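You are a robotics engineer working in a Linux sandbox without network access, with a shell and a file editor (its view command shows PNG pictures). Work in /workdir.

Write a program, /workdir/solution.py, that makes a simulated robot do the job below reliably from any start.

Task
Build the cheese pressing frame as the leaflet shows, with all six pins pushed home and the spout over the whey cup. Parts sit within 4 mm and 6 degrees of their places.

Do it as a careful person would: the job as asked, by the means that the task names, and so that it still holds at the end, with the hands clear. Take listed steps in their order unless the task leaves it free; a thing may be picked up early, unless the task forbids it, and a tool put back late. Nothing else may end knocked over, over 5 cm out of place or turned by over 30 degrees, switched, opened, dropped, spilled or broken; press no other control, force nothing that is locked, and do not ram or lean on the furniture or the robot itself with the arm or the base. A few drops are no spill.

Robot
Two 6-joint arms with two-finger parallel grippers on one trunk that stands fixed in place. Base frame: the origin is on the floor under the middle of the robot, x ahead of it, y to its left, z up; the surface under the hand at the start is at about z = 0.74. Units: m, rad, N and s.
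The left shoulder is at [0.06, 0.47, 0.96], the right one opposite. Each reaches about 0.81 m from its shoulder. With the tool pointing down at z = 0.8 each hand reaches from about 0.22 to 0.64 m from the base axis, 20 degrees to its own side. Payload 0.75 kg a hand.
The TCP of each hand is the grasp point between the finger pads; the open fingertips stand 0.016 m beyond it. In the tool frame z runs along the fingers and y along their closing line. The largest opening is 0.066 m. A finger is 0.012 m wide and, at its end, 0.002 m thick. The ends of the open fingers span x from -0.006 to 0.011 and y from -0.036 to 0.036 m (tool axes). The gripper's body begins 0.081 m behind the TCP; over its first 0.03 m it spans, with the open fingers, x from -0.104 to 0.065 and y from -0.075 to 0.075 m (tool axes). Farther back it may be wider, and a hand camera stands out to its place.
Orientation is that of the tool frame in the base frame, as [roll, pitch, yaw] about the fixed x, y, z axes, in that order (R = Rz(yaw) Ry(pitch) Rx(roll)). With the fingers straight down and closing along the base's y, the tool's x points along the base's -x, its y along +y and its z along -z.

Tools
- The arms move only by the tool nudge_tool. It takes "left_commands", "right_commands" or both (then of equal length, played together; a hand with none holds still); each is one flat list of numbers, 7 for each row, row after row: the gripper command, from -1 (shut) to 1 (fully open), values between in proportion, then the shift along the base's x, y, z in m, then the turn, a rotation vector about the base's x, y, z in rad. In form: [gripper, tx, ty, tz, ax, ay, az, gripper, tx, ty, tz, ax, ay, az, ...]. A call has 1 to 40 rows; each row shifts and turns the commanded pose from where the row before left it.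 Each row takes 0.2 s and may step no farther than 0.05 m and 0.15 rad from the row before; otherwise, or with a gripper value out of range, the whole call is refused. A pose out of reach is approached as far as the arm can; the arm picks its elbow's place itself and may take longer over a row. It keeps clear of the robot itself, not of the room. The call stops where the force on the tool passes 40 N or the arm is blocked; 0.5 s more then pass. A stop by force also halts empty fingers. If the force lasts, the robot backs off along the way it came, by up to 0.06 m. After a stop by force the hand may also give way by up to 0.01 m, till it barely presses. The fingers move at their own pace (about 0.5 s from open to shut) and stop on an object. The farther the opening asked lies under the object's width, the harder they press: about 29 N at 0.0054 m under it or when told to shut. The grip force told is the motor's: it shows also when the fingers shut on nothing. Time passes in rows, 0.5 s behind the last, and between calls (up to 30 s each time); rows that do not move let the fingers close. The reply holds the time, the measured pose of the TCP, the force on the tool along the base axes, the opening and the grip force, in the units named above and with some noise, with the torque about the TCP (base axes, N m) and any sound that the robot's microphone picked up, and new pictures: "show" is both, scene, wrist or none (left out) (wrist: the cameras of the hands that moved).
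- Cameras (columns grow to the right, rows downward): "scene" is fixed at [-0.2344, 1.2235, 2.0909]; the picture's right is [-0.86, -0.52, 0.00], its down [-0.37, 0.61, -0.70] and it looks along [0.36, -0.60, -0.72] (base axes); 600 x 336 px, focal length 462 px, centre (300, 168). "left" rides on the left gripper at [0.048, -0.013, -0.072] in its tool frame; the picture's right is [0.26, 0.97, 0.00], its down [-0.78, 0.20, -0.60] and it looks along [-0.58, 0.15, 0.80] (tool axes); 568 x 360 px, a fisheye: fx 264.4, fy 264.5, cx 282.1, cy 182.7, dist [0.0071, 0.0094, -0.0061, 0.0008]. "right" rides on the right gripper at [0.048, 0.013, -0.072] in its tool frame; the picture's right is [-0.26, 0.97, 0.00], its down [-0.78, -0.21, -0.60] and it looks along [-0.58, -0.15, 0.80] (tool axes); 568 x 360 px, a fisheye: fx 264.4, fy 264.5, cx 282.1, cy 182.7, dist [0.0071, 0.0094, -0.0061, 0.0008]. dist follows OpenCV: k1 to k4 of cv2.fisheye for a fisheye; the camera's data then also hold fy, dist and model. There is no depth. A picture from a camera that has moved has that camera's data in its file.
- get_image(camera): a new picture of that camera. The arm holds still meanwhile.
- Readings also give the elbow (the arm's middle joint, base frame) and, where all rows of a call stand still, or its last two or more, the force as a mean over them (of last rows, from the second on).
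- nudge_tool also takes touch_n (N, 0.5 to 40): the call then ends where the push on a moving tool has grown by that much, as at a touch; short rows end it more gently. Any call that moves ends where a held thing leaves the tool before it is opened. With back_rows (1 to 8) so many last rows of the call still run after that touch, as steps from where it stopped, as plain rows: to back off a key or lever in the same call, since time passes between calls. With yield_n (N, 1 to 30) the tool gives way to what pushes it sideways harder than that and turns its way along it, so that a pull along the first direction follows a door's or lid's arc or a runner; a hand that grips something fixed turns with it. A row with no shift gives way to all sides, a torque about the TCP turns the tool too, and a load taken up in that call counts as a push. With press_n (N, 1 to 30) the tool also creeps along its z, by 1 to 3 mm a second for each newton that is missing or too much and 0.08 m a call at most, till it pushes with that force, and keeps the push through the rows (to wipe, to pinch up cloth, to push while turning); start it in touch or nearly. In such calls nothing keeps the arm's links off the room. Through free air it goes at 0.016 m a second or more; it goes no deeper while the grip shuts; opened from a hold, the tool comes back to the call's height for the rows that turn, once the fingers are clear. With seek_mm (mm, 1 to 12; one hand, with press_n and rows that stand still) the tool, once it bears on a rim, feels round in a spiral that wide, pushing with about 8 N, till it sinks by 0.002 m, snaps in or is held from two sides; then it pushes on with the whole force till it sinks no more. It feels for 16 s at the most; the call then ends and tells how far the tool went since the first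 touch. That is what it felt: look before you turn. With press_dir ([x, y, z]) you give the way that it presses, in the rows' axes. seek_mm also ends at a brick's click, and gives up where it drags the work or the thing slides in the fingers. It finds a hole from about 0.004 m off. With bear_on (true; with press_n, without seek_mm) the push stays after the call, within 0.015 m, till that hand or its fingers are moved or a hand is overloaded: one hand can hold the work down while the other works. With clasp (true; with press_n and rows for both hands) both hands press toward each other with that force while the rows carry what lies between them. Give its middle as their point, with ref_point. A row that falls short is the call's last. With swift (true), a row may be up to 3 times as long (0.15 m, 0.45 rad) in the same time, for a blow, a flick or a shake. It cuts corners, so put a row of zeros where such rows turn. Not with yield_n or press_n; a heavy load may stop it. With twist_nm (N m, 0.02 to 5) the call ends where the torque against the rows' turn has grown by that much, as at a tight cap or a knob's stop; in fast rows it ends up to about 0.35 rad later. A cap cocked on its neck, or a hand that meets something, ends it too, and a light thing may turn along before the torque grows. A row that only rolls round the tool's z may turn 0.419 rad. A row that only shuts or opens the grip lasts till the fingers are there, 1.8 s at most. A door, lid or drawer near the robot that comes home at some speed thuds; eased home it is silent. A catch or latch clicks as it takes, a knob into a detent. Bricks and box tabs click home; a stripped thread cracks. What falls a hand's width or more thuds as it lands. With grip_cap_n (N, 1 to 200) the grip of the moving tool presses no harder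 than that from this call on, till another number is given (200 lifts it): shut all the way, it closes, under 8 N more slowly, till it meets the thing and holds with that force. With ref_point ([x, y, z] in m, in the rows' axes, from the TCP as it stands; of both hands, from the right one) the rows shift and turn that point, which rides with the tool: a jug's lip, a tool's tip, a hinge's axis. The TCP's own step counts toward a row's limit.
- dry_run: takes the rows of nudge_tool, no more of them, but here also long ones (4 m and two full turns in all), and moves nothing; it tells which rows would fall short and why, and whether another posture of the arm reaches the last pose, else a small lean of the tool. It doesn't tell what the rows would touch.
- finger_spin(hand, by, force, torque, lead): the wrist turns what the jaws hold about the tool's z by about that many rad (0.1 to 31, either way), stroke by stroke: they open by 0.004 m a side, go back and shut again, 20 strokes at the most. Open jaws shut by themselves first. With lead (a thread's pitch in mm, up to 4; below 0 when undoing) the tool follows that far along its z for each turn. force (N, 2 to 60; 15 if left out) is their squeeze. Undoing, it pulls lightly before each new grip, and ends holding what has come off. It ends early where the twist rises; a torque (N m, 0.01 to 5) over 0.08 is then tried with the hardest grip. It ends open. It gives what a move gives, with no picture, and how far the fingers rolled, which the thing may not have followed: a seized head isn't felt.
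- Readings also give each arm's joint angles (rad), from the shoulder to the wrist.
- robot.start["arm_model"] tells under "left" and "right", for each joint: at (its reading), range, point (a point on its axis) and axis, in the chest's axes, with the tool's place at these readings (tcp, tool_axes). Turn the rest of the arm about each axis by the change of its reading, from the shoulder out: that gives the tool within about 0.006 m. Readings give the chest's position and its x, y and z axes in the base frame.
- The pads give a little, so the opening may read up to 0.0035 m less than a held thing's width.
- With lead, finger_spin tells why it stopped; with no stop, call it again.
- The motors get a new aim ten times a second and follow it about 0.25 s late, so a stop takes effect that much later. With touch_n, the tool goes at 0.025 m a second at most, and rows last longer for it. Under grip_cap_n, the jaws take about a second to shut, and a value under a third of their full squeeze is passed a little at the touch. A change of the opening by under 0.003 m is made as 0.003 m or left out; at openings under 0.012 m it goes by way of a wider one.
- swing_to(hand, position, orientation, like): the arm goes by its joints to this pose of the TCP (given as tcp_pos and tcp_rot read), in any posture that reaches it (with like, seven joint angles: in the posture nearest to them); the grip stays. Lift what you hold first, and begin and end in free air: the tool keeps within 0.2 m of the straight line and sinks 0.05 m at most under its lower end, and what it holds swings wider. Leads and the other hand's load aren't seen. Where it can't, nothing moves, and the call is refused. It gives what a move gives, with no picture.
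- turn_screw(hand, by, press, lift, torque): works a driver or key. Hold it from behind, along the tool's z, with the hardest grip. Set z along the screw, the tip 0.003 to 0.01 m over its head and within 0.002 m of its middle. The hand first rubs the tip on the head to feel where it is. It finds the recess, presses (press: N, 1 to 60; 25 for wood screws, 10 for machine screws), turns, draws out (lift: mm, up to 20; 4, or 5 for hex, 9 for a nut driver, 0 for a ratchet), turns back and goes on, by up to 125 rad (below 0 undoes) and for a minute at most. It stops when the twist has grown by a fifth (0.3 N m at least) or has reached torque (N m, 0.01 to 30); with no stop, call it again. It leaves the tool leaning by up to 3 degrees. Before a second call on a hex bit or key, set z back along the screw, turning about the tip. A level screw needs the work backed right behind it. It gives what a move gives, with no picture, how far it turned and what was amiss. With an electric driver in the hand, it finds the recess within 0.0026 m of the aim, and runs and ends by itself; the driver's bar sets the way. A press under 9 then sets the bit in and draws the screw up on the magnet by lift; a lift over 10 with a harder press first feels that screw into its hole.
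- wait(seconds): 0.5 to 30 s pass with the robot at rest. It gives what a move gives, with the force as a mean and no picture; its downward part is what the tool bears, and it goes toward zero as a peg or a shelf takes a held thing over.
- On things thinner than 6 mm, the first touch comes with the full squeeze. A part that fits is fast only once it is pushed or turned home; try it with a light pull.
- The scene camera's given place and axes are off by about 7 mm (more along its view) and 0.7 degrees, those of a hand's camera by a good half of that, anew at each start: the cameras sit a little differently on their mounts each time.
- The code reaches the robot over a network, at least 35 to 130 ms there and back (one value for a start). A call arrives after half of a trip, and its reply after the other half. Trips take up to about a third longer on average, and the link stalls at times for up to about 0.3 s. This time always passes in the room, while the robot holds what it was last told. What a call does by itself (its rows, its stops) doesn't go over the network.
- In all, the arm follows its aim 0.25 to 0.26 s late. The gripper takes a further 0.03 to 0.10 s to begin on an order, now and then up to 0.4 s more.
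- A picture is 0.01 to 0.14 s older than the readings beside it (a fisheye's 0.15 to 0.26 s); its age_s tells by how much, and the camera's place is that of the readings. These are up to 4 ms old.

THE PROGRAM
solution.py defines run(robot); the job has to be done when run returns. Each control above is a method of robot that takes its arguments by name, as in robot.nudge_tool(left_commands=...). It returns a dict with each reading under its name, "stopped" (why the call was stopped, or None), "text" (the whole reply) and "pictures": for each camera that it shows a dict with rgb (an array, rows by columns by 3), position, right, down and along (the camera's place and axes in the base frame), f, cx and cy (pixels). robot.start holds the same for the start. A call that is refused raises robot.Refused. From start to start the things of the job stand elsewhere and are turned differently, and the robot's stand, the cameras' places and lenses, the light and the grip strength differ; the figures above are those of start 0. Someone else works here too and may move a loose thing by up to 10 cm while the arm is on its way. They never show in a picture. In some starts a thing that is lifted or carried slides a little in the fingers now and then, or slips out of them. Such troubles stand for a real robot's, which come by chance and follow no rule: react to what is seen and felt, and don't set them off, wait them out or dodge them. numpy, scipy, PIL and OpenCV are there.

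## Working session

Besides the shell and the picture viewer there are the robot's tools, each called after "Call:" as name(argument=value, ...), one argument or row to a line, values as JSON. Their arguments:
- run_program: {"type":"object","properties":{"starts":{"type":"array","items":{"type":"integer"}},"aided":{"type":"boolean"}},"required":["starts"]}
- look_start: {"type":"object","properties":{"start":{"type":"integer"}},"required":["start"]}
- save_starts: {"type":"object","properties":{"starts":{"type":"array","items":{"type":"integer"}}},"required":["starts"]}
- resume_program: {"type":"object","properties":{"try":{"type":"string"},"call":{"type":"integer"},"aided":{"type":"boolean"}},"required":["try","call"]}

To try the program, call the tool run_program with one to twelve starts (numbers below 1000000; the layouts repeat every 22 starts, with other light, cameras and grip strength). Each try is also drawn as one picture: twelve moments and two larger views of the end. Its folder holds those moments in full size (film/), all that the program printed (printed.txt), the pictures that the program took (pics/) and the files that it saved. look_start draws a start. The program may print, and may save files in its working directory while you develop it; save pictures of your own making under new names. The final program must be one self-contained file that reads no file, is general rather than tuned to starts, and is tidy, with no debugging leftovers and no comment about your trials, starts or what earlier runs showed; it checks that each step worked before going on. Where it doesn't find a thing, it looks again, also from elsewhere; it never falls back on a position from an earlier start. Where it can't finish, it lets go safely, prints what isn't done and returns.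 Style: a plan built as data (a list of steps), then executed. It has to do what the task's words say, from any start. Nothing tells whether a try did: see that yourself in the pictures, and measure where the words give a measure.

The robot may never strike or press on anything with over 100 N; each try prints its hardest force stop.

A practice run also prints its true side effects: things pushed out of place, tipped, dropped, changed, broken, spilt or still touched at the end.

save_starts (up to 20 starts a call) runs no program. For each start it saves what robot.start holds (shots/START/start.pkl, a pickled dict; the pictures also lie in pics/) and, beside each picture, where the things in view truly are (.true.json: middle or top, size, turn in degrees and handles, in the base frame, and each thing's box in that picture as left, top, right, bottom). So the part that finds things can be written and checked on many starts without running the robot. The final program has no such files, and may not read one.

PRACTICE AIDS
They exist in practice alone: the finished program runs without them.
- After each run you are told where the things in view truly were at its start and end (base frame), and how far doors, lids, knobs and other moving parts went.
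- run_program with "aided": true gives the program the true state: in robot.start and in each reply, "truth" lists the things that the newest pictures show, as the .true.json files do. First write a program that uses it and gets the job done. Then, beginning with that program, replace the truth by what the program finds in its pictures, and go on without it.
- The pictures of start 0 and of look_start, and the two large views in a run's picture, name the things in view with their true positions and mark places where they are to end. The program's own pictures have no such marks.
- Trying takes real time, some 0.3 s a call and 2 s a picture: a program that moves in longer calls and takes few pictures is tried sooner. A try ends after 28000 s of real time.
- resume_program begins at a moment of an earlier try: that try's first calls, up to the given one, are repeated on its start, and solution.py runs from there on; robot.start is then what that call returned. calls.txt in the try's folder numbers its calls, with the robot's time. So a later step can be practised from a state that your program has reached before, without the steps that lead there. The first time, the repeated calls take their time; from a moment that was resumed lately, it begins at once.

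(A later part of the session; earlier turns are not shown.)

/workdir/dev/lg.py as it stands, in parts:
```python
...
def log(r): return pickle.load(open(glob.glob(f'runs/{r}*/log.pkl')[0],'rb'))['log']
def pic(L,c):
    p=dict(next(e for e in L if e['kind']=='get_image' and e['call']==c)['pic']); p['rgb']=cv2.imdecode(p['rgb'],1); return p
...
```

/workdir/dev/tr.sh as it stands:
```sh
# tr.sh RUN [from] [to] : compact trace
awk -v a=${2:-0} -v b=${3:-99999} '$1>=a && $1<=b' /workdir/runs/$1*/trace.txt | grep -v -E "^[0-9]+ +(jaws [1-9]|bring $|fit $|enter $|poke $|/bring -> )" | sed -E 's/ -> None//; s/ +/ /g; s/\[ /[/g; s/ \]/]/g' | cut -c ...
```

```bash
cd /workdir; bash dev/tr.sh 079_start61 206 354 | grep -v -E "steer|travel_to|glide" | cut -c1-150 | head -110
```

```text
206 look l 14 dtool [-0.3 1.2 0.7]
206 review -> True off[-0.2 0.1 -0.2] rot[0. -2. 0.3] h0.2
206 ==== STEP cup call 206
206 next_move cup -> move pin 2.5 via [45.5 48.4 74.8] 
206 take pin left c0.2+0.2 w16 gap36 z[-60 0 -80] x[80 0 -60] at[-8 0 12]
209 look l 3 dtool [1. 0.4 0.1]
212 look l 2 dtool [1.3 0. 1.]
216 jaws 0.0m 14.6
218 look l 3 held:True dtool [0.1 0. -0.2] dheld [-0. -0.1 0.2 -0.6 -2.7 -0.8]
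218 put pin [45.5 48.4 74.8]
222 look l 3 held:True dtool [0.3 0.2 -0.3] dheld [-0. 0.1 -0.2 0. 2.2 0.]
224 push 0.7N err[-0.2 0.1 -0.9 0.2 -0. 0.2]
228 look l 3 dtool [-0.1 -0.3 0.2]
228 ==== STEP cup call 228
228 next_move cup -> move cup 0.4 
228 take cup left c0.0+0.0 w43 gap63 z[0 21 -98] x[0 98 21] at[0 -5 26]
232 look l 5 dtool [0.2 0.7 -0.7]
235 look l 5 dtool [0.1 0. -0.4]
239 jaws 0.0m 42.1
241 look l 4 held:True dtool [0. 0.1 -0.2] dheld [-0.1 0. 0. -0.4 -0. -0.1]
244 look l 5 held:True dtool [0.2 -0.1 0.1] dheld [-0.7 0. -0. -0. -0.7 -0.]
246 look l 4 held:True dtool [0. 0.2 0.1] dheld [0.1 0.1 -0. -0.1 0.1 -0.]
253 push 1.5N err[-0.6 -0.9 1.2 -0.2 -0.1 -0.3]
253 slide -1.0m -> 0.2m 
254 look l 3 held:True dtool [0.1 0.3 -0.2] dheld [0.6 0. -2.9 0.2 -2.6 0.2]
257 look l 4 held:True dtool [-0. -0.3 0.1] dheld [0.2 -0. -0.1 0.1 0.4 0.]
262 push 1.5N err[-0.7 -1.1 2.9 -0. 0.2 -0.2]
263 push 2.5N err[-0.8 -0.9 1.6 -0.1 -0. -0.1]
263 slide -1.0m -> 2.0m 
264 look l 2 held:True dtool [-0.2 -0.2 0.2] dheld [-0. -0.1 -0.3 -0. -0.6 -0.]
267 look l 4 held:True dtool [0.1 0.1 -0.1] dheld [-0.1 -0. 0. 0. -0.1 0.]
273 push 1.5N err[-1.1 0.1 3.2 -0.1 0.2 -0.8]
274 push 2.5N err[-1. -0. 1.6 -0.1 0.2 -0.7]
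274 slide -1.0m -> 2.3m 
275 look l 2 held:True dtool [-0.1 -0. 0.2] dheld [0.2 -0. -2.2 0. -6.7 0.2]
278 look l 2 held:True dtool [-0.4 -0.3 0.3] dheld [-0.1 -0. -0.1 0. -0.5 0.1]
283 push 1.5N err[0. -1.2 5.9 -0.3 0.1 -0.3]
284 push 2.5N err[-0.3 -1.1 1.3 -0.3 0.2 -0.3]
284 slide -1.0m -> 4.7m 
285 look l 3 held:True dtool [0.5 0.2 0.1] dheld [0.1 -0. 0. 0. 0.2 0.1]
288 look l 4 held:True dtool [-0.2 -0.1 -0.3] dheld [0. 0. -0. -0.1 -0.1 0.]
293 push 1.5N err[0.1 0. 6.1 -0.2 0.1 -0.7]
294 push 2.5N err[0.2 0.1 1.1 -0.3 0.3 -0.5]
294 slide -1.0m -> 4.7m 
295 look l 3 held:True dtool [-0.1 0.2 0.1] dheld [0.1 -0. 0. 0.1 0.2 0.1]
298 look l 2 held:True dtool [-0.2 -0.1 0.1] dheld [-0. -0. -0. -0. -0.2 -0.]
303 push 1.5N err[-0.5 -0.7 6.5 -0.3 0. -0.3]
304 push 2.5N err[-0.4 -0.7 1.2 -0.1 0.3 -0.5]
304 slide -1.0m -> 5.2m 
305 look l 3 held:True dtool [0. 0.1 -0.1] dheld [0. -0. 0. 0.1 0.2 0.1]
307 /enter !! Setback('the cup does not go in')
307 /fit !! Setback('the cup does not go in')
307 SETBACK the cup does not go in
308 jaws 0.0m 41.6
308 ==== STEP cup call 308
308 next_move cup -> move cup 2.0 via [45.5 24.5 74.] 
308 put cup [45.5 24.5 74.]
311 look l 4 held:True dtool [-0. -0.1 0.5] dheld [-0.3 -0.1 -0.1 0.2 -0.8 0.1]
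313 push 0.7N err[0.1 -0.2 1.9 -0. 0. -0.]
317 look l 4 dtool [0.3 0.3 -0.2]
317 ==== STEP cup call 317
317 next_move cup -> move cup 0.4 
317 take cup left c0.0+0.0 w43 gap63 z[0 21 -98] x[0 98 21] at[0 -5 26]
321 look l 5 dtool [-0.4 -0.2 -0.1]
324 look l 4 dtool [-0.1 0.6 0.5]
329 jaws 0.0m 41.6
331 look l 4 held:True dtool [0.1 0.1 -0.2] dheld [0.1 0. 0.5 -0.3 0.2 -0.1]
334 look l 5 held:True dtool [-0.1 -0.3 0.4] dheld [-0.5 0.3 0.2 -0.4 -0.7 -0.1]
336 look l 4 held:True dtool [-0.2 0.3 -0.2] dheld [-0. 0. 0. -0.1 -0. -0.]
343 push 1.5N err[-0.9 -0.1 2.9 -0.1 0. 0.1]
344 push 2.5N err[-0.8 -0.4 1.4 -0.2 0. 0.2]
344 slide -1.0m -> 1.7m 
345 look l 2 held:True dtool [-0.2 0.1 -0.2] dheld [0.1 -0. -0.6 -0.1 -0.5 -0.]
346 push 1.5N err[-1.1 -0.5 3.1 -0.3 -0. 0.1]
347 push 3.4N err[-1. -0.5 1.2 -0.2 -0. 0.1]
348 push 6.4N err[-1. -0.4 0.9 -0.2 -0.1 0.1]
349 push 7.0N err[-0.8 -0.2 1. -0.2 0. 0.3]
349 slide -1.0m -> 0.7m 
351 look l 3 held:True dtool [0.5 -0.1 0.5] dheld [0.4 0. -1.4 -0.2 -0.6 -0.1]
354 look l 7 dtool [-0.1 -0.1 -0.4]
354 review -> True off[-0.5 -0.5 2.3] rot[-0.2 -0.3 -0.1] h2.3
354 ==== STEP dish call 354
354 next_move dish -> move dish 1.2 
354 take dish right c0.0+0.6 w4 gap24 z[26 26 -93] x[66 66 37] at[-40 29 25]
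```

```bash
cd /workdir; python dev/lg.py 079_start61 638 647 634 649 both s=1; sed -n 95,329p src/h_finder.py
```

```text
        along_x, along_y = np.gradient(pixels, axis=(0, 1))
        area = np.abs(along_x[..., 0] * along_y[..., 1] - along_x[..., 1] * along_y[..., 0])
        distances = view.lookup(view.chamfer().transpose(1, 2, 0), pixels)
        maps = []
        for angle in np.arange(self.HEADINGS) * np.pi / self.HEADINGS:
            tangent = np.cos(angle) * along_x + np.sin(angle) * along_y
            bins = np.rint(np.arctan2(tangent[..., :1], -tangent[..., 1:]) / np.pi * View.BINS).astype(int) % View.BINS
            width = np.maximum(0.8 * area / (np.linalg.norm(tangent, axis=-1) + 1e-9), 1.1)
            maps.append(np.exp(-0.5 * (np.take_along_axis(distances, bins, 2)[..., 0] / width) ** 2))
        maps = np.array(maps, np.float32)
        return np.pad((maps - 0.5 * maps.mean(0)) * view.shows(pixels), ((0, 0), (self.BORDER,) * 2, (self.BORDER,) * 2))

    def _likeness(self, level, colour):
        pixels = self.pixels[level]
        return np.pad((self.shot.likeness(pixels, colour) * self.view.shows(pixels)).astype(np.float32), self.BORDER)

    def propose(self, kind, count):
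        """The best few poses for a kind of thing lying on the table."""
        (points, headings), core = kind.stencil, carry(kind.resting, kind.core[:16])
        levels, core_levels = (np.abs(p[:, 2:] - self.LEVELS).argmin(1) for p in (points, core))
        rows, columns = self.grid.shape[:2]
        best, best_yaw = np.zeros((rows, columns), np.float32), np.zeros((rows, columns))
        for yaw in kind.yaws():
            cells, core_cells = (np.rint(p @ rz(yaw)[:2].T / self.CELL).astype(int) + self.BORDER for p in (points, core))
            bins = np.rint((headings + yaw) / np.pi * self.HEADINGS).astype(int) % self.HEADINGS
            edge = sum(self.nearness(level)[k, i:i + rows, j:j + columns] for level, k, (i, j) in zip(levels, bins, cells))
            fill = sum(self.likeness(level, kind.colour)[i:i + rows, j:j + columns] for level, (i, j) in zip(core_levels, core_cells))
            score = edge / len(points) * np.minimum(fill / len(core) / 0.4, 1)
            best_yaw[score > best] = yaw
            np.maximum(best, score, out=best)
        for _ in range(count):
            i, j = np.unravel_index(np.argmax(best), best.shape)
            if best[i, j] < 0.18:
                return
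            best[max(i - 3, 0):i + 4, max(j - 3, 0):j + 4] = 0
            yield kind.at(self.xs[i], self.ys[j], best_yaw[i, j])


@dataclass(eq=False)
class Candidate:
    """A thing that a picture seems to show."""
    kind: Kind
    start: np.ndarray
    found: Fit
    whole: float
    merit: float

    @property
    def pose(self):
        return nudged(self.start, self.found.step)


class Shot:
    """A picture of a hand's camera, taken at the pose that the belief holds, and what can be learned from it."""

    def __init__(self, belief, side, picture):
        self.belief, self.side, self.view = belief, side, View(picture)
        limb = belief.limbs[side]
        self.open = self.view.free.copy()
        self._mask_fingers()
        red, green, blue = np.log(self.view.smooth + 10).transpose(2, 0, 1)
        self.tones = np.dstack([red - blue, green - (red + blue) / 2, (red + green + blue) / 3])
        table = (self.beyond > 0) & (red - blue < -0.12) & (np.abs(self.tones[..., 1]) < 0.12) & (blue > 4.5)
        self.clipped = self.view.smooth.max(2) > 247
        if table.sum() > 6000:
            limb.table_tone[2] = np.median(self.tones[table, 2])
        if (table & ~self.clipped).sum() > 6000:
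            limb.table_tone[:2] = np.median(self.tones[table & ~self.clipped, :2], axis=0)
        self.tones -= (limb.table_tone - (-0.31, 0.03, 0)) * (0.6, 0.6, 1)

    def _mask_fingers(self):
        limb, view = self.belief.limbs[self.side], self.view
        view.pose = limb.mount
        grid = np.stack(np.meshgrid(np.arange(0.5, view.width, 2), np.arange(0.5, view.height, 2)), -1)
        eye = limb.mount[:3, 3]
        hidden = finger_shape(limb.gap).hides(eye, eye + 0.2 * view.rays(grid.reshape(-1, 2)), 0.6 * MM)
        hidden = cv2.resize(hidden.reshape(grid.shape[:2]).astype(np.uint8), (view.width, view.height))
        self.beyond = self.open & (1 - hidden)
        self.refresh()

    def refresh(self, thing=None):
        """Brings the view up to the belief. Only a thing in this hand can lie in front of the fingers."""
        self.view.pose = self.belief.camera(self.side)
        self.view.free = self.open if thing is not None and thing.holder == self.side else self.beyond

    def screens(self, but=None):
        belief = self.belief
        bodies = [Body(thing.shape, belief.pose(thing)) for thing in belief.things if thing is not but and not thing.lost]
        if but is not None and but.holder == self.side:
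            bodies.append(belief.hand_bodies(self.side)[0])
        return bodies + belief.hand_bodies(other_side(self.side)) + belief.table.fixtures

    def likeness(self, pixels, colour):
        """How well pixels match a colour. Overexposed ones may be paler."""
        (mean, wide), tones = np.array(COLOURS[colour]), self.view.lookup(self.tones, pixels)
        plain, pale = ((((tones - mean * fade) / wide) ** 2).sum(-1) for fade in (1, np.array([0.5, 0.7, 1])))
        return np.exp(-0.5 * np.where(self.view.lookup(self.clipped, pixels), np.minimum(plain, pale), plain))

    def well_placed(self, thing_pose, shape):
        """Whether the camera is near enough to a thing, and high enough over it, to judge what it is."""
        ray = self.view.pose[:3, 3] - carry(thing_pose, shape.ball[0])
        return np.linalg.norm(ray) < 0.46 and unit(ray)[2] > 0.72

    def _in_sight(self, points, screens, margin=0.0):
        seen, eye = self.view.shows(self.view.project(points)), self.view.pose[:3, 3]
        for screen in screens:
            into = inverse(screen.pose)
            seen &= ~screen.shape.hides(carry(into, eye), carry(into, points), margin)
        return seen

    def colouring(self, kind, pose, screens):
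        """How much of the thing is in sight, how well that has its colour, and how much the colour spills over."""
        body = Body(kind.shape, pose)
        screens = in_the_way(self.view, body, screens)
        core, halo = carry(pose, kind.core), carry(pose, kind.halo)
        seen = self._in_sight(core, screens)
        fill = self.likeness(self.view.project(core[seen]), kind.colour).mean() if seen.any() else 0.0
        whole = min(seen.mean(), self.view.shows(self.view.project(carry(pose, kind.shape.skeleton))).mean())
        beside = self._in_sight(2 * halo - self.view.pose[:3, 3], screens + [body], 3 * MM)
        spill = np.sort(self.likeness(self.view.project(halo[beside]), kind.colour))[-3:].mean() if beside.any() else 0.0
        return whole, fill, spill

    def map_table(self):
        """Notes where the picture shows the bare table."""
        table = self.belief.table
        self.refresh()
        pixels = self.view.project(table.grid)
        warmth, greenness, lightness = self.view.lookup(self.tones, pixels).transpose(2, 0, 1)
        near = self.view.shows(pixels) & (np.linalg.norm(table.grid - self.view.pose[:3, 3], axis=2) < 0.6)
        table.seen |= near
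        table.bare |= near & (warmth < -0.13) & (np.abs(greenness - 0.02) < 0.08) & (lightness > -0.4)
        for base in self.belief.of_kind("base"):
            table.place_fixtures(base.pose[:3, 3])

    def calibrate(self):
        """Finds the camera's place on the hand from the edges of the fingers."""
        belief, limb = self.belief, self.belief.limbs[self.side]
        self.view.free = self.open
        slopes = belief.tool_slopes(self.side) - belief.camera_slopes(self.side, limb.tool()[:3, 3])
        found = fit(self.view, belief.hand_bodies(self.side)[0], belief.doubt(slopes), [], belief.rng)
        if found and found.agreement > 0.6:
            belief.absorb(slopes, found.information, found.pull, spread(0.3 * MM, 0.4 * DEG))
        self._mask_fingers()

    def learn(self, thing, found):
        belief, pose = self.belief, self.belief.pose(thing)
        origin, middle = pose[:3, 3], carry(pose, found.middle)
        floor = (1.5 if thing.kind == "pin rest" else 0.05) * MM + 0.0012 * np.linalg.norm(middle - self.view.pose[:3, 3])
        back = leverage(middle, origin)
        belief.absorb(belief.slopes(thing) - belief.camera_slopes(self.side, origin), found.information, found.pull,
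                      back @ spread(floor, floor / thing.shape.ball[1]) @ back.T)
        thing.sightings += 1

    def track(self, thing, slack=None):
        """Fits a known thing, if need be with some slack, and learns from it. True if it shows, False if it should but does not."""
        belief, pose, kind = self.belief, self.belief.pose(thing), KINDS[thing.kind]
        self.refresh(thing)
        prior = belief.doubt(belief.slopes(thing) - belief.camera_slopes(self.side, pose[:3, 3]))
        loose = not (thing.holder or thing.fitted or thing.kind == "base")
        slacks = [np.zeros((6, 6))] + ([slack] * 2 if slack is not None else [kind.doubt(4 * MM)] * loose)
        screens, fits, verdict = self.screens(thing), [], None
        for slack in slacks:
            found = fit(self.view, Body(thing.shape, pose), prior + slack, screens, belief.rng)
            if found is None or found.extent < 12:
                break
            whole, fill, _ = self.colouring(kind, nudged(pose, found.step), screens)
            surprise = found.step @ np.linalg.solve(prior + slack, found.step)
            if found.weakest > 0.3 and surprise < 40 and (fill > 0.08 or whole < 0.3 or found.agreement > 0.78 or not loose):
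                fits.append((found.agreement - 0.06 * slack.any(), found, slack))
            verdict = False if whole >= 0.8 or loose and found.extent > 60 and found.agreement < 0.22 else None
            if fits and fits[-1][0] > 0.62 or loose and verdict is None:
                break
        merit, found, slack = max(fits, key=lambda one: one[0], default=(0, None, None))
        if merit < (0.46 if len(slacks) > 2 and thing.kind not in ROLLED else 0.54):
            return verdict
        belief.loosen(thing, slack)
        self.learn(thing, found)
        if loose and thing.fallen and thing.kind in ROLLED:
            self.check_roll(thing)
        return True

    def check_roll(self, stick):
        """A square stick that has fallen may lie on another side, which only its holes and its fork tell."""
        def shown(pose):
            edges = trace(self.view, Body(stick.shape, pose), self.screens(stick))
            return (agreement(self.view, edges, stick.shape.sections)[0] - 0.4) * edges.weights.sum()

        self.refresh()
        rolled = stick.pose @ frame(rotation=rz(90 * DEG))
        if shown(rolled) > shown(stick.pose) + 4:
            stick.pose = rolled

    def track_all(self, slacks):
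        """Fits all things, the large and sure ones first, and returns what track() says of each."""
        things = [thing for thing in self.belief.things if not thing.lost]
        things.sort(key=lambda thing: (thing.kind != "base", thing in slacks, -thing.shape.ball[1]))
        return {thing: self.track(thing, slacks.get(thing)) for thing in things}

    def candidates(self, overhead, kind):
        belief, screens, fallen = self.belief, self.screens(), self.belief.dropped(kind.name)
        for flat in overhead.propose(kind, 2 * kind.count + 1):
            ray = self.view.pose[:3, 3] - flat[:3, 3]
            raised = (shifted(flat, height * ray / ray[2]) for height in np.arange(4 if fallen else 1) * 7 * MM)
            pose = next((pose for pose in raised if not belief.occupied(kind.name, pose)), None)
            if pose is None:
                continue
            camera = belief.doubt(belief.camera_slopes(self.side, pose[:3, 3]))
            found = fit(self.view, Body(kind.shape, pose), camera + kind.doubt(30 * MM, fallen), screens, belief.rng,
                        camera + kind.doubt(2.5 * MM, fallen))
            if found and found.extent > 14:
                whole, fill, spill = self.colouring(kind, nudged(pose, found.step), screens)
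                merit = (found.agreement - 1.5 * max(0.62 - found.weakest, 0) - max(0.45 - fill, 0)
                         - 0.25 * max(spill - 0.4, 0) * (kind.name not in FIXED))
                yield Candidate(kind, pose, found, whole, merit)

    def discover(self, names, merit=0.66, whole=0.96):
        """Looks for missing things of these kinds and adds those that show clearly."""
        belief = self.belief
        self.refresh()
        kinds = [kind for kind in (*KINDS.values(), TOPPLED) if kind.name in names and belief.missing(kind.name)]
        overhead = Overhead(self) if kinds else None
        found = [one for kind in kinds for one in self.candidates(overhead, kind)]
        claimed = []
        for one in sorted(found, key=lambda one: -(one.merit - 0.5) * one.found.extent):
            name = one.kind.name
            if one.merit < merit - 0.08 or not belief.missing(name) or belief.occupied(name, one.pose, claimed):
                continue
            plain = one.whole >= whole and self.well_placed(one.pose, one.kind.shape)
            if one.merit > merit and (one.whole > 0.6 if name in FIXED else plain):
                thing = belief.add(name, one.start, one.kind.doubt(30 * MM, belief.dropped(name)))
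                self.learn(thing, one.found)
            else:
                claimed.append(Body(one.kind.shape, one.pose))
                belief.hints.append(one)
        self.refresh()
```

View /workdir/v/a.png

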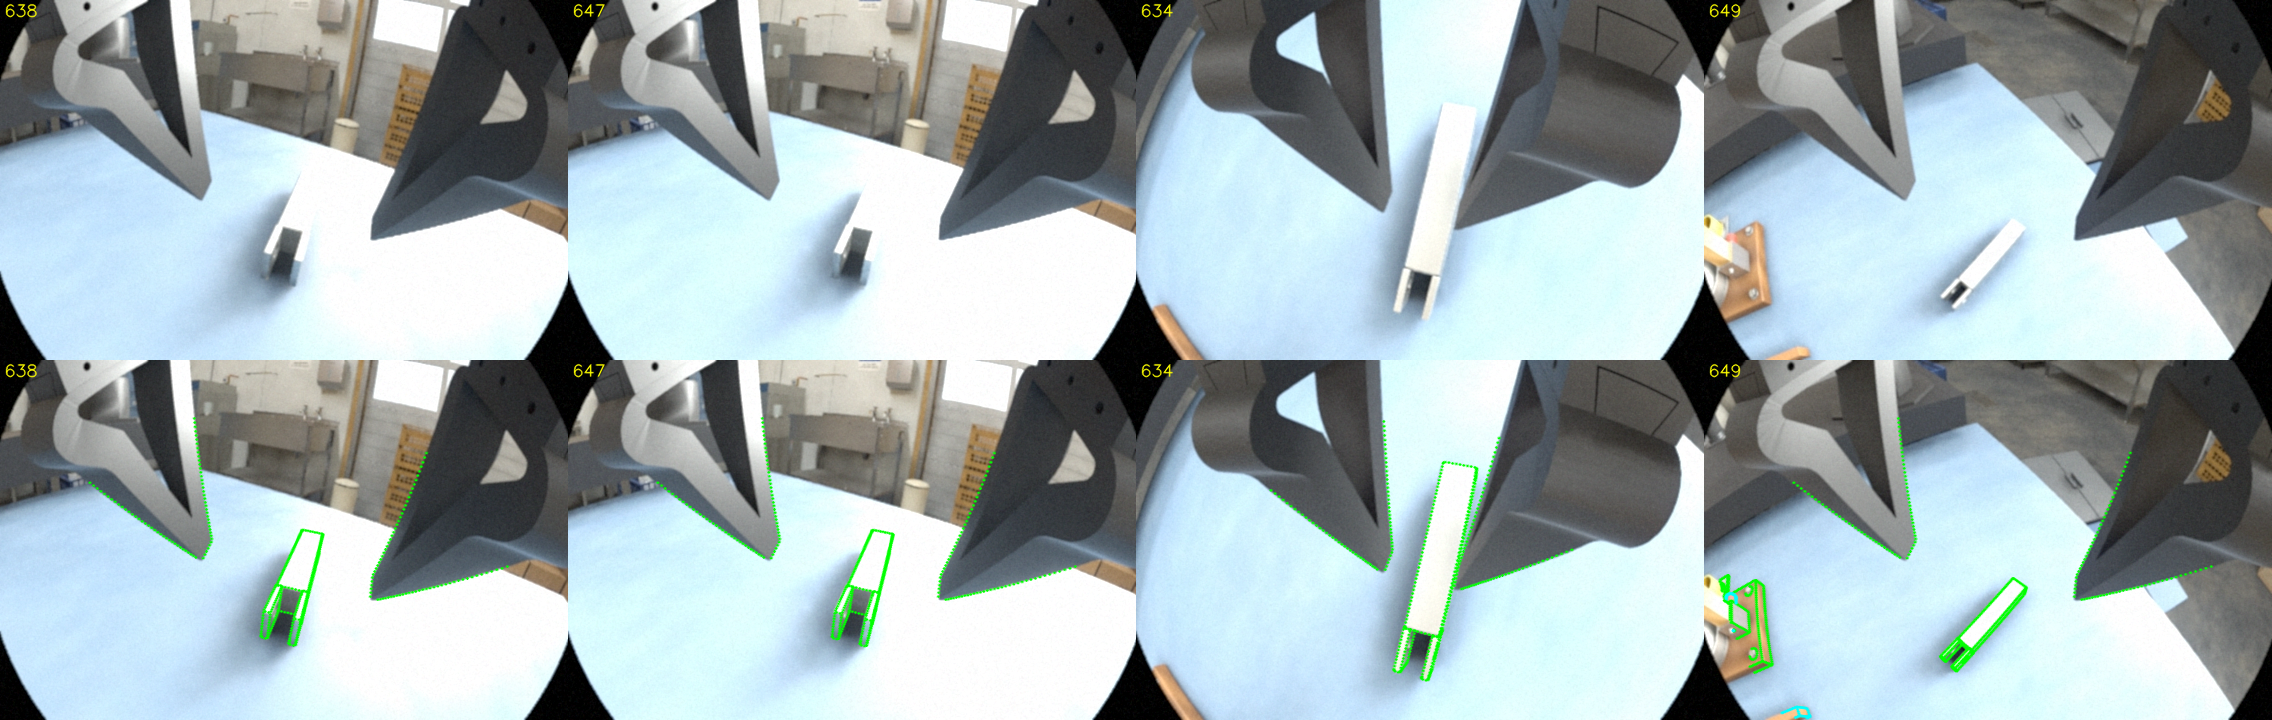

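```bash
cd /workdir; cat src/d_view.py; grep -n "misses" src/*.py; cat dev/lg.py | head -60
```

```text
# ---------------------------------------------------------------- pictures

class View:
    """A picture with its lens, the supposed pose of its camera, and the edges found in it."""

    BINS = 8

    def __init__(self, picture):
        self.rgb = np.asarray(picture["rgb"])[..., :3].astype(np.float32)
        self.height, self.width = self.rgb.shape[:2]
        self.focal = np.array([picture["f"], picture.get("fy", picture["f"])], float)
        self.centre = np.array([picture["cx"], picture["cy"]], float)
        self.dist = np.array(picture["dist"], float) if picture.get("model") == "fisheye" else None
        u, _, v = np.linalg.svd(np.array([picture["right"], picture["down"], picture["along"]], float).T)
        self.pose = frame(picture["position"], u @ v)
        self.smooth = cv2.GaussianBlur(self.rgb, (0, 0), 0.6)
        self.free = np.zeros((self.height, self.width), np.uint8)
        self.free[2:-2, 2:-2] = 1
        if self.dist is not None:
            rows, columns = np.indices(self.free.shape)
            self.free[np.hypot(columns - self.centre[0], rows - self.centre[1]) > 0.48 * self.width] = 0
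        self._chamfer = None

    def pixels(self, points):
        """Pixel positions of points given in the camera's frame."""
        points = np.asarray(points, float)
        if self.dist is None:
            return points[..., :2] / np.maximum(points[..., 2:], 1e-6) * self.focal + self.centre
        r = np.hypot(points[..., 0], points[..., 1]) + 1e-12
        angle = np.arctan2(r, points[..., 2])
        square, (a, b, c, d) = np.minimum(angle ** 2, 2.0), self.dist
        bent = angle * (1 + square * (a + square * (b + square * (c + square * d))))
        return points[..., :2] * (bent / r)[..., None] * self.focal + self.centre

    def project(self, points):
        return self.pixels(carry(inverse(self.pose), points))

    def rays(self, pixels):
        flat = (np.asarray(pixels, float) - self.centre) / self.focal
        r = np.linalg.norm(flat, axis=-1, keepdims=True) + 1e-12
        angle = np.arctan(r)
        if self.dist is not None:
            angle, (a, b, c, d) = r, self.dist
            for _ in range(6):
                square = angle ** 2
                angle = r / (1 + square * (a + square * (b + square * (c + square * d))))
        return np.concatenate([flat / r * np.sin(angle), np.cos(angle)], -1) @ self.pose[:3, :3].T

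    def lookup(self, image, pixels):
        index = np.rint(pixels).astype(int)
        return image[np.clip(index[..., 1], 0, self.height - 1), np.clip(index[..., 0], 0, self.width - 1)]

    def shows(self, pixels):
        return self.lookup(self.free, pixels) > 0

    def chamfer(self):
        """For each direction of an edge's normal, the distance of every pixel to such an edge."""
        if self._chamfer is None:
            soft = cv2.GaussianBlur(self.rgb, (0, 0), 1.0)
            gx, gy = cv2.Sobel(soft, -1, 1, 0) / 8, cv2.Sobel(soft, -1, 0, 1) / 8
            xx, yy, xy = (gx * gx).sum(2), (gy * gy).sum(2), (gx * gy).sum(2)
            angle = np.arctan2(2 * xy, xx - yy) / 2
            size = 16 * np.sqrt((xx + yy + np.hypot(xx - yy, 2 * xy)) / 2)
            edge = cv2.Canny((size * np.cos(angle)).astype(np.int16), (size * np.sin(angle)).astype(np.int16),
                             16 * 3.0, 16 * 6.0, L2gradient=True) > 0
            maps = []
            for k in range(self.BINS):
                fits = np.abs(wrap(2 * (angle - k * np.pi / self.BINS))) < 2 * 22 * DEG
                maps.append(cv2.distanceTransform(1 - (edge & fits).astype(np.uint8), cv2.DIST_L2, 5))
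            self._chamfer = np.array(maps)
        return self._chamfer

    def edge_offsets(self, pixels, normals, reach):
        """Along each normal, the offset of the likeliest edge within about the reach, and its strength."""
        steps = np.arange(-np.ceil(2 * reach + 2), np.ceil(2 * reach + 2) + 0.25, 0.5)
        tangents = normals[:, ::-1] * [1, -1]
        profile = 0
        for aside in (-1.2, 0, 1.2):
            at = ((pixels + aside * tangents)[:, None] + steps[:, None] * normals[:, None]).astype(np.float32)
            profile = profile + cv2.remap(self.smooth, at[..., 0], at[..., 1], cv2.INTER_CUBIC,
                                          borderMode=cv2.BORDER_REPLICATE) / 3
        slope = np.linalg.norm(profile[:, 2:] - profile[:, :-2], axis=2)
        left, middle, right = slope[:, :-2], slope[:, 1:-1], slope[:, 2:]
        offsets = steps[2:-2] + 0.25 * np.clip((right - left) / (2 * middle - left - right + 1e-6), -1, 1)
        strength = np.where((middle >= left) & (middle > right), middle ** 2 / (middle ** 2 + 7.0 ** 2), 0)
        best = np.argmax(strength * np.sqrt(middle) * np.exp(-0.5 * (offsets / reach) ** 2), axis=1)
        index = np.arange(len(pixels))
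        return offsets[index, best], strength[index, best]


@dataclass(eq=False)
class Body:
    """A shape at a pose in the base frame."""
    shape: Shape
    pose: np.ndarray


@dataclass
class Trace:
    """The visible edges of a body in a view."""
    points: np.ndarray      # in the body's frame
    pixels: np.ndarray
    normals: np.ndarray
    slopes: np.ndarray      # pixel motion for a motion of the point in the base frame
    weights: np.ndarray

    def motion(self, world, origin):
        """Pixel motion for a step (shift and turn about the origin) of the points."""
        return np.concatenate([self.slopes, np.cross((world - origin)[:, None], self.slopes)], axis=2)


def visible(view, body, screens=()):
    """Points, tangents and pixels of the body's edges that nothing hides from the camera."""
    eye = view.pose[:3, 3]
    own_eye = carry(inverse(body.pose), eye)
    points, tangents = body.shape.edges(own_eye)
    pixels = view.project(carry(body.pose, points))
    keep = view.shows(pixels)
    keep[keep] = ~body.shape.hides(own_eye, points[keep])
    for screen in screens:
        if screen is not body and keep.any():
            to_screen = inverse(screen.pose)
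            keep[keep] = ~screen.shape.hides(carry(to_screen, eye), carry(to_screen @ body.pose, points[keep]), 0.1 * MM)
    return points[keep], tangents[keep], pixels[keep]


def trace(view, body, screens=()):
    points, tangents, pixels = visible(view, body, screens)
    world = carry(body.pose, points)
    slopes = np.stack([view.project(world + 1e-5 * axis) - pixels for axis in np.eye(3)], axis=2) / 1e-5
    along = np.einsum("nij,nj->ni", slopes, tangents @ body.pose[:3, :3].T)
    normals = unit(along[:, ::-1] * [1, -1])
    weights = np.minimum(np.linalg.norm(along, axis=1) * body.shape.spacing * MM / 3, 1)
    if len(points) > 1:
        i, j = cKDTree(pixels).query_pairs(4.0, output_type="ndarray").T
        apart = np.abs(((pixels[i] - pixels[j]) * normals[i]).sum(1))
        crowded = (np.abs((normals[i] * normals[j]).sum(1)) > 0.95) & (apart > 0.5) & (apart < 2.5)
        weights[np.union1d(i[crowded], j[crowded])] *= 0.25
    return Trace(points, pixels, normals, slopes, weights)


def search(view, edges, motion, cov, rng, tries=1500):
    """The step, drawn from a prior, that lays traced edges best onto those of the picture, and its score."""
    pick = rng.choice(len(edges.weights), min(220, len(edges.weights)), replace=False)
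    pixels, motion, weights = edges.pixels[pick], motion[pick], edges.weights[pick] + 0.05
    bins = np.rint(np.arctan2(*edges.normals[pick].T[::-1]) / np.pi * View.BINS).astype(int) % View.BINS
    chamfer = view.chamfer()
    metric = np.einsum("nia,nib->ab", motion, motion) / len(pick)
    precision = np.linalg.inv(cov)
    width = max(np.sqrt(np.trace(metric @ cov)) / 3.5, 1.0)
    steps = rng.standard_normal((tries, len(cov))) @ np.linalg.cholesky(cov).T * 1.3
    steps[0] = 0
    while True:
        at = np.rint(pixels + np.einsum("nia,ha->hni", motion, steps, optimize=True)).astype(int)
        columns, rows = np.clip(at[..., 0], 0, view.width - 1), np.clip(at[..., 1], 0, view.height - 1)
        close = np.where(view.free[rows, columns] > 0, np.exp(-0.5 * (chamfer[bins, rows, columns] / width) ** 2), 0.3)
        scores = close @ weights / weights.sum() - 0.004 * ((steps @ precision) * steps).sum(1)
        order = np.argsort(-scores)
        if width < 0.9:
            return steps[order[0]], scores[order[0]]
        best = steps[order[:tries // 40]]
        jitter = np.linalg.cholesky(np.linalg.inv(precision + 3 * metric / width ** 2))
        steps = np.vstack([best, best[rng.integers(len(best), size=tries // 2)]
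                           + rng.standard_normal((tries // 2, len(cov))) @ jitter.T])
        width *= 0.72


def measure(view, edges, reach):
    """Offsets of the picture's edges from the traced ones, with weights that shut out stray matches."""
    offsets, strength = view.edge_offsets(edges.pixels, edges.normals, reach)
    return offsets, edges.weights * strength / (1 + (offsets / (0.6 * reach)) ** 2) ** 2


def agreement(view, edges, sections):
    """The share of the traced edges that the picture shows: over all, and in the worst section of the body."""
    offsets, strength = view.edge_offsets(edges.pixels, edges.normals, 1.0)
    shown = edges.weights * strength * np.exp(-0.5 * offsets ** 2)
    section = np.linalg.norm(edges.points[:, None] - sections, axis=2).argmin(1)
    share = shown.sum() / edges.weights.sum()
    return share, ((np.bincount(section, shown) + 1.5 * share) / (np.bincount(section, edges.weights) + 1.5)).min()


@dataclass
class Fit:
    """How a body's edges fit a picture: the step to the best pose, and what the picture says about such steps."""
    step: np.ndarray
    information: np.ndarray
    pull: np.ndarray
    agreement: float
    weakest: float
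    extent: float
    middle: np.ndarray      # of the edges in sight, in the body's frame


def in_the_way(view, body, bodies):
    """Those bodies that may stand between the camera and this one."""
    def cone(one):
        centre, radius = one.shape.ball
        ray = carry(one.pose, centre) - view.pose[:3, 3]
        length = np.linalg.norm(ray)
        return ray / length, np.arcsin(radius / length) if radius < length else np.pi, length - radius, length + radius

    ray, angle, _, far = cone(body)
    cones = [(other, *cone(other)) for other in bodies if other is not body]
    return [other for other, way, wide, near, _ in cones if near < far and np.arccos(np.clip(way @ ray, -1, 1)) < angle + wide]


def fit(view, body, prior, bodies, rng, doubt=None):
    """Fits a body whose pose has the given covariance. The search for it spans the doubt, if that is given."""
    screens = in_the_way(view, body, bodies)
    edges = trace(view, body, screens)
    if edges.weights.sum() < 4:
        return None
    doubt = prior if doubt is None else doubt
    motion = edges.motion(carry(body.pose, edges.points), body.pose[:3, 3])
    blur = np.sqrt(np.einsum("nia,ab,nib->", motion, doubt, motion) / len(motion))
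    step = search(view, edges, motion, doubt, rng, 3000 if blur > 15 else 1200)[0] if blur > 1.2 else np.zeros(6)
    precision = np.linalg.inv(prior)
    for reach in (2.5, 2.0, 1.5, 1.2, 1.2):
        pose = nudged(body.pose, step)
        edges = trace(view, Body(body.shape, pose), screens)
        if edges.weights.sum() < 4:
            return None
        offsets, weights = measure(view, edges, reach)
        slopes = np.einsum("ni,nia->na", edges.normals, edges.motion(carry(pose, edges.points), pose[:3, 3]))
        weighted = slopes.T * weights / 0.9 ** 2
        information, pull = weighted @ slopes, weighted @ (offsets + slopes @ step)
        step = np.linalg.solve(information + precision, pull)
    extent = edges.weights.sum()
    return Fit(step, information, pull, *agreement(view, edges, body.shape.sections), extent, edges.weights @ edges.points / extent)
src/g_belief.py:17:    misses: tuple = ()      # the holds that have failed to catch it since it was last picked up
src/k_planner.py:192:        for miss in self.thing.misses:
src/o_fitter.py:71:        thing.misses = () if self.holding(thing) else (*thing.misses, pick)
src/o_fitter.py:72:        if thing.misses:
src/o_fitter.py:75:            if len(thing.misses) > 1:
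from core import *
import glob,zlib,types
os.chdir('/workdir')
def log(r): return pickle.load(open(glob.glob(f'runs/{r}*/log.pkl')[0],'rb'))['log']
def pic(L,c):
    p=dict(next(e for e in L if e['kind']=='get_image' and e['call']==c)['pic']); p['rgb']=cv2.imdecode(p['rgb'],1); return p
def snap(L,c): return next(e for e in L if e['kind']=='snap' and e['call']==c)
def overlay(L,c,scale=1,crop=None,lines=True,focus=None,size=(240,180),gamma=0.85):
    s=snap(L,c); v=View(pic(L,c)); v.pose=s['camera']
    B=[Body(SHAPES[k],p) for k,p,r,h in s['things']]; H=[Body(finger_shape(g),t) for t,g in s['tools'].values()]
    if focus is not None:
        k,p,*_=next((t for t in s['things'] if t[3]),None) if focus[0]=='held' else min((t for t in s['things'] if t[0]==focus[0]),key=lambda t:np.linalg.norm(t[1][:3,3]-v.pose[:3,3]))
        px=v.project(carry(p,np.array(focus[1])*MM)); crop=(px[0]-size[0]/2,px[1]-size[1]/2,*size)
    return np.ascontiguousarray(draw(v,B+H if lines else [],B+H,scale=scale,crop=crop,gamma=gamma))
def belief_at(L,c):
    g={}; exec(open('dev/tail.py').read().split('def brief')[0],globals())
    st=dict(L[0]['start']); st['pictures']={s:dict(rgb=np.zeros((8,8,3)),f=1,cx=0,cy=0,position=[0,0,0],right=EX,down=EY,along=EZ) for s in SIDES}
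    shop=Workshop(types.SimpleNamespace(start=st)); unpack(shop,snap(L,c)['before'] if not isinstance(c,bytes) else c); return shop
if __name__=='__main__':
    # lg.py RUN calls... [s=scale] [raw] [f=kind:x,y,z] [w=W,H]
    L=log(sys.argv[1]); o=dict(a.split('=') for a in sys.argv[2:] if '=' in a); C=[int(a) for a in sys.argv[2:] if a.isdigit()]
    f=o.get('f'); f=f and (f.split(':')[0].replace('_',' '),eval(f.split(':')[1]) if ':' in f else (0,0,0))
    ims=[overlay(L,c,float(o.get('s',2 if f else 1)),lines=l,focus=f,size=eval(o.get('w','240,180'))) for l in ((False,) if 'raw' in sys.argv else (False,True) if 'both' in sys.argv else (True,)) for c in C]
    sheet(ims,'v/a.png',int(o.get('c',min(len(ims),len(C) if 'both' in sys.argv and len(C)>1 else 3 if f else 2))),C*2)
def shop_at(r,c):
    d=pickle.load(open(glob.glob(f'runs/{r}*/log.pkl')[0],'rb')); return belief_at(d['log'],d['ck'][c])
```

```bash
cd /workdir; sed -n 1,175p src/k_planner.py; grep -n "def add" -A22 src/g_belief.py
```

```text
# ---------------------------------------------------------------- choosing arms, grips, spots and viewpoints

@dataclass
class Berth:
    """Where a part is taken or left: its pose there, the way out, how far that runs in its mates, and the mates."""
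    pose: np.ndarray
    way: np.ndarray = field(default_factory=EZ.copy)
    depth: float = 0.0
    mates: tuple = ()


@dataclass
class Hold:
    """How an arm serves a berth: the grip, the symmetry that the part is turned by, and the opening of the jaws."""
    cost: float
    side: str
    grip: Grip
    symmetry: np.ndarray
    gap: float


@dataclass
class Move:
    """The next move of a part: the hold that picks it up, and the spot for it if it cannot go straight to its seat."""
    cost: float
    thing: Thing
    pick: Hold
    spot: Berth = None


BACK_OFF = 60 * MM      # the open hand comes and goes this far along its fingers
STAND_OFF = 25 * MM     # a part is brought this near to its mates by a free route
RELAY_COST = 1.6        # of setting a part down and taking it anew; an easy hold costs nothing
POOR = 4.5
NO_MOVE = Move(np.inf, None, None)
EYE = np.array([48, 0, -72]) * MM   # the camera, in the tool's frame
SPOUT = np.array([-76, 0, 28]) * MM
KNOB_END = np.array([-21.5, 0, -2]) * MM
SAG = frame([0, 0, -0.5 * MM], ry(-2.5 * DEG))      # of a pin in its hole, under the weight of its knob
FRONT = unit(np.array([-1, 0, 0.6]))


@functools.cache
def usable_grips(kind):
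    """The grips in which the part stays clear of the palm. Those that hide its leading end or its spout from the camera cost more."""
    palm, grips = hand_skin()[0][~hand_skin()[1].any(1)], []
    for grip in GRIPS[kind][0]:
        if SHAPES[kind].distance(carry(grip.tool, palm)).min() > 5 * MM:
            end = carry(inverse(grip.tool), {"pin": (0.04, 0, 0), "dish": SPOUT}.get(kind, (0, 0, 0)))
            hidden = end[0] > EYE[0] and kind not in ("lever", "guide bar") or kind == "dish" and abs(end[1]) < 0.05
            grips.append(replace(grip, cost=grip.cost + 0.5 * hidden))
    return grips


def stations(tools, berth):
    """Tool poses on the way of the open hand to the part, and on the way of the part out of the berth."""
    backs, outs = np.array([0, 0.2, 0.5, 1]) * BACK_OFF, np.linspace(0, berth.depth + STAND_OFF, 4)[1:]
    poses = np.repeat(tools[:, None], len(backs) + len(outs), 1)
    poses[:, :len(backs), :3, 3] -= backs[:, None] * tools[:, None, :3, 2]
    poses[:, len(backs):, :3, 3] += outs[:, None] * berth.way
    return poses, len(backs)


def strains(limb, tools):
    joints = limb.chain.solve(tools).reshape(tools.shape[:-2] + (6,))
    return limb.chain.strain(joints - limb.offsets), joints


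def right_way_up(kind, pose):
    """The symmetries that leave a part, as it lies, with that side up for which its grips are made."""
    ups = (pose @ GRIPS[kind][1])[:, 2, :3] @ (EZ if abs(pose[2, 2]) > 0.5 else -EY - EX * (kind in ROLLED))
    return GRIPS[kind][1][ups > ups.max() - 0.02]


def opening_for(width, spare=8 * MM):
    return np.clip(width + spare, 13 * MM, MAX_GAP)


def holds(scene, kind, berth, grips, taking):
    """The best hold for each of these grips that can serve the berth."""
    if not grips:
        return {}
    symmetries = GRIPS[kind][1] if berth.mates else right_way_up(kind, berth.pose)
    in_part = np.array([grip.tool for grip in grips])
    which, turned = (grid.ravel() for grid in np.indices((len(grips), len(symmetries))))
    poses, opened = stations(berth.pose @ symmetries[turned] @ in_part[which], berth)
    strain, joints = strains(scene.limb, poses)
    cost = strain.max(1)
    if kind == "pin" and not berth.mates:
        cost += 2 * np.abs((berth.pose @ symmetries[turned])[:, 2, 1])
    keep = np.flatnonzero(cost < 2.5)
    if not len(keep):
        return {}
    if berth.mates:
        cost += 2 * strain[:, [0, -1]].max(1)
    which, turned, joints, cost = which[keep], turned[keep], joints[keep], cost[keep]
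    widths = np.array([grips[k].width for k in which])
    # A part may be let go just above the table.
    sunk = 6 * MM if scene.belief.held(scene.side) and not (taking or berth.mates) else 0.8 * MM

    def crowding(rows, gaps):
        table, rest = (room.reshape(rows.shape[:2]).min(1) for room in scene.room(rows.reshape(-1, 6), np.repeat(gaps, rows.shape[1])))
        return np.where((table > -sunk) & (rest > -1.2 * MM), 1.2 * np.clip(1 - rest / (8 * MM), 0, 2) ** 2, np.inf)

    cost = cost + crowding(joints[:, opened:], widths) / 2
    best = {}
    for spare, extra in ((20 * MM, 0.0), (11 * MM, 0.3), (6 * MM, 0.9)) if taking else ((8 * MM, 0.0),):
        gaps = opening_for(widths, spare)
        total = cost + crowding(joints[:, :opened], gaps) + extra
        for k in np.flatnonzero(np.isfinite(total)):
            grip = grips[which[k]]
            if grip not in best or total[k] < best[grip].cost:
                best[grip] = Hold(total[k], scene.side, grip, symmetries[turned[k]], gaps[k])
    return best


def free_spots(belief, thing, count):
    """Random poses in which the part would lie on the bare table clear of all others, and the room round each."""
    table, kind = belief.table, thing.lie
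    free = table.top.copy()
    for body in table.fixtures + [Body(other.shape, other.pose) for other in belief.things
                                  if other is not thing and not other.lost and not other.holder]:
        rows, columns = table.cells(carry(body.pose, body.shape.skeleton))
        cv2.fillConvexPoly(free, cv2.convexHull(np.column_stack([columns, rows]).astype(np.int32)), 0)
    room = cv2.distanceTransform(free, cv2.DIST_L2, 5) * table.CELL
    cells = table.grid[(room > 20 * MM) & (table.grid[..., 0] < 0.7)]
    poses = np.tile(np.eye(4), (count, 1, 1))
    poses[:, :3, :3], poses[:, :3, 3] = rz(belief.rng.uniform(-np.pi, np.pi, count)), cells[belief.rng.integers(len(cells), size=count)]
    poses = poses @ kind.resting
    room = room[table.cells(part_skin(kind.name)[:60] @ poses[:, :3, :3].transpose(0, 2, 1) + poses[:, None, :3, 3])].min(1)
    return poses[room > 11 * MM], room[room > 11 * MM]


def reach_costs(belief, kind, poses, others):
    """For each pose on the table a lower bound on the cost of serving it, with the holds at the move's other end."""
    best = np.full(len(poses), np.inf)
    for side, other in others.items():
        grips = sorted(other, key=lambda grip: grip.cost + other[grip].cost)[:40]
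        if grips:
            limb = belief.limbs[side]
            near = np.flatnonzero(np.linalg.norm((poses[:, :3, 3] - limb.chain.shoulder)[:, :2], axis=1) < 0.72)
            in_part = right_way_up(kind, poses[0])[::1 + (kind not in ("pin", "guide bar")), None] @ np.array([grip.tool for grip in grips])
            costs = strains(limb, poses[near, None, None] @ in_part)[0] + [grip.cost + other[grip].cost for grip in grips]
            best[near] = np.minimum(best[near], costs.min((1, 2), initial=np.inf))
    return best


def cost_of(move):
    return move.cost


def steadying_grips():
    """The grips that sit squarely on the lever and keep the hand to the right of the plunger."""
    return [grip for grip in usable_grips("lever")
            if abs(grip.tool[2, 1]) < 0.01 and carry(grip.tool, hand_skin()[0])[:, 1].max() < -5 * MM]


def easiest(served):
    """The best of the holds of both arms, or None."""
    return min((hold for side in served for hold in served[side].values()), key=lambda hold: hold.grip.cost + hold.cost, default=None)


def cheapest(first, second):
    """The cost of the best pair of holds with the same arm and grip, and the first of that pair."""
    pairs = [(grip.cost + hold.cost + second[side][grip].cost, hold)
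             for side in first for grip, hold in first[side].items() if grip in second.get(side, ())]
    return min(pairs, key=lambda pair: pair[0], default=(np.inf, None))


class Planner:
    """Works out moves for one part. Things may be thought away, and ghosts (pairs of a side and a body) there once it is fitted."""

    def __init__(self, belief, thing, without=(), ghosts=(), berth=None):
125:    def add(self, kind, pose, cov):
126-        """Enters a thing that has been found. It takes the place of the nearest lost one of its kind."""
127-        lost = [thing for thing in self.things if thing.kind == kind and thing.lost]
128-        if not lost:
129-            self.things.append(Thing(kind, pose, self._claim(cov)))
130-            return self.things[-1]
131-        thing = min(lost, key=lambda thing: np.linalg.norm(thing.pose[:3, 3] - pose[:3, 3]))
132-        thing.lost, thing.fitted, thing.sightings = False, False, 0
133-        self.restate(thing, pose, np.zeros((6, len(self.cov))), cov)
134-        return thing
135-
136-    def known(self):
137-        return [thing for thing in self.things if not thing.lost]
138-
139-    def of_kind(self, kind):
140-        return [thing for thing in self.known() if thing.kind == kind]
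141-
142-    def missing(self, kind):
143-        return KINDS[kind].count - len(self.of_kind(kind))
144-
145-    def dropped(self, kind):
146-        return any(thing.kind == kind and thing.lost and thing.fallen for thing in self.things)
147-
```

```bash
cd /workdir; sed -n 175,250p src/k_planner.py; python - <<'E'
import sys; sys.path.insert(0,'dev')
from lg import *
L=log('079_start61')
p=pic(L,638)['rgb'].astype(int)
m=p.min(2)
print(p.shape); print(np.histogram(m,[0,200,230,240,244,246,248,250,252,254,256])[0])
# picture is upside down in overlay
H,W=m.shape
print(p[H-1-200,W-1-330:W-1-290:3]); print(p[H-1-260:H-1-255,W-1-420])
E
```

```text
    def __init__(self, belief, thing, without=(), ghosts=(), berth=None):
        self.belief, self.thing, self.kind, self.berth = belief, thing, thing.kind, berth or Berth(thing.pose)
        self.scenes = {side: Scene(belief, side, (thing, *without), True, [body for whose, body in ghosts if whose == side])
                       for side in SIDES if belief.held(side) in (None, thing)}
        self.now = Planner(belief, thing, without, (), berth) if ghosts else self
        self.grips = [grip for grip in usable_grips(self.kind) if abs((thing.lie.resting @ grip.tool)[2, 1]) < 0.5]

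    def serve(self, berth, taking, among=None):
        return {side: holds(scene, self.kind, berth, list(among.get(side, ())) if among else self.grips, taking)
                for side, scene in self.scenes.items()}

    def picks(self):
        if self.thing.holder:
            grip = replace(self.thing.grip, tool=inverse(self.thing.pose), cost=0.0)
            return {self.thing.holder: {grip: Hold(0.0, self.thing.holder, grip, np.eye(4), grip.width)}}
        served = self.serve(self.berth, True)
        for miss in self.thing.misses:
            for grip, hold in served.get(miss.side, {}).items():
                hold.cost += 0.3 * (grip.width == miss.grip.width) + 0.4 * (grip is miss.grip)
        return served

    def ease(self):
        """The cost of the easiest pick."""
        hold = easiest(self.picks)
        return hold.grip.cost + hold.cost if hold else np.inf

    def fittings(self, seat):
        """The holds that can bring the part into a seat. There are none while a loose thing lies in its way."""
        scene = next(iter(self.scenes.values()))
        swept = carry(seat.pose, part_skin(self.kind)) + np.linspace(0, seat.depth + STAND_OFF, 8)[:, None, None] * seat.way
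        if scene.distances(swept, [body for thing, body in scene.things.items() if thing not in seat.mates]).min() < 1.5 * MM:
            return {}
        grips = {side: self.grips + list(self.picks.get(side, ())) * bool(self.thing.holder) for side in SIDES}
        return self.serve(seat, False, {side: [grip for grip in grips[side] if not grip.makeshift] for side in SIDES})

    def direct(self, fittings):
        cost, pick = cheapest(self.picks, fittings)
        return Move(cost, self.thing, pick)

    def relay(self, fittings=None, dislike=lambda places: 0):
        """The best move to a spot on the table, from which the part can then be fitted (if fittings are given)."""
        best = NO_MOVE
        for enough in (RELAY_COST + 1.5, POOR, POOR + 1):
            best = self.better_relay(best, fittings, dislike)
            if best.cost < enough:
                break
        return best

    def pass_on(self, side):
        """A move that at least brings the part well into the reach of an arm, or nearer to it."""
        def beyond(places):
            return np.maximum(np.linalg.norm((places - self.belief.limbs[side].chain.shoulder)[..., :2], axis=-1) - 0.63, 0)

        now = beyond(carry(self.belief.pose(self.thing) @ inverse(self.thing.lie.resting), np.zeros(3)))
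        move = self.relay(None, lambda places: np.where(beyond(places) > max(now - 0.015, 0), np.inf, 25 * beyond(places)))
        return replace(move, cost=move.cost + 2 * RELAY_COST)

    def better_relay(self, best, fittings, dislike):
        """Draws a new set of spots, and tries the most promising ones."""
        poses, room = free_spots(self.belief, self.thing, 12000)
        within, picks = np.ones(len(poses), bool), self.now.picks
        for served in filter(None, (picks, fittings)):
            shoulders = np.reshape([self.belief.limbs[side].chain.shoulder[:2] for side in served if served[side]], (-1, 2))
            within &= (np.linalg.norm(poses[:, None, :2, 3] - shoulders, axis=2) < 0.7).any(1)
        plain = RELAY_COST + 0.6 * np.clip(1 - room / (45 * MM), 0, 1) ** 2 + dislike(poses[:, :3, 3])
        within = np.flatnonzero(within & (plain < best.cost))[:900]
        if not len(within):
            return best
        poses, plain = poses[within], plain[within]
        bounds = plain + reach_costs(self.belief, self.kind, poses, picks)
        if fittings:
            bounds += reach_costs(self.belief, self.kind, poses, fittings)
        for tried, k in enumerate(np.argsort(bounds)[:40]):
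            if bounds[k] + 0.03 * tried >= best.cost:
                break
(360, 568, 3)
[148766  12113   4228   1883   1067   1086   1672   4398   9127  20140]
[[255 255 255]
 [252 251 252]
 [253 252 253]
 [252 253 254]
 [255 255 254]
 [255 255 255]
 [255 255 255]
 [254 255 255]
 [255 255 255]
 [253 253 254]
 [255 255 255]
 [253 252 253]
 [255 255 255]
 [255 255 255]]
[[253 254 254]
 [255 255 255]
 [255 255 255]
 [255 255 255]
 [255 255 255]]
```

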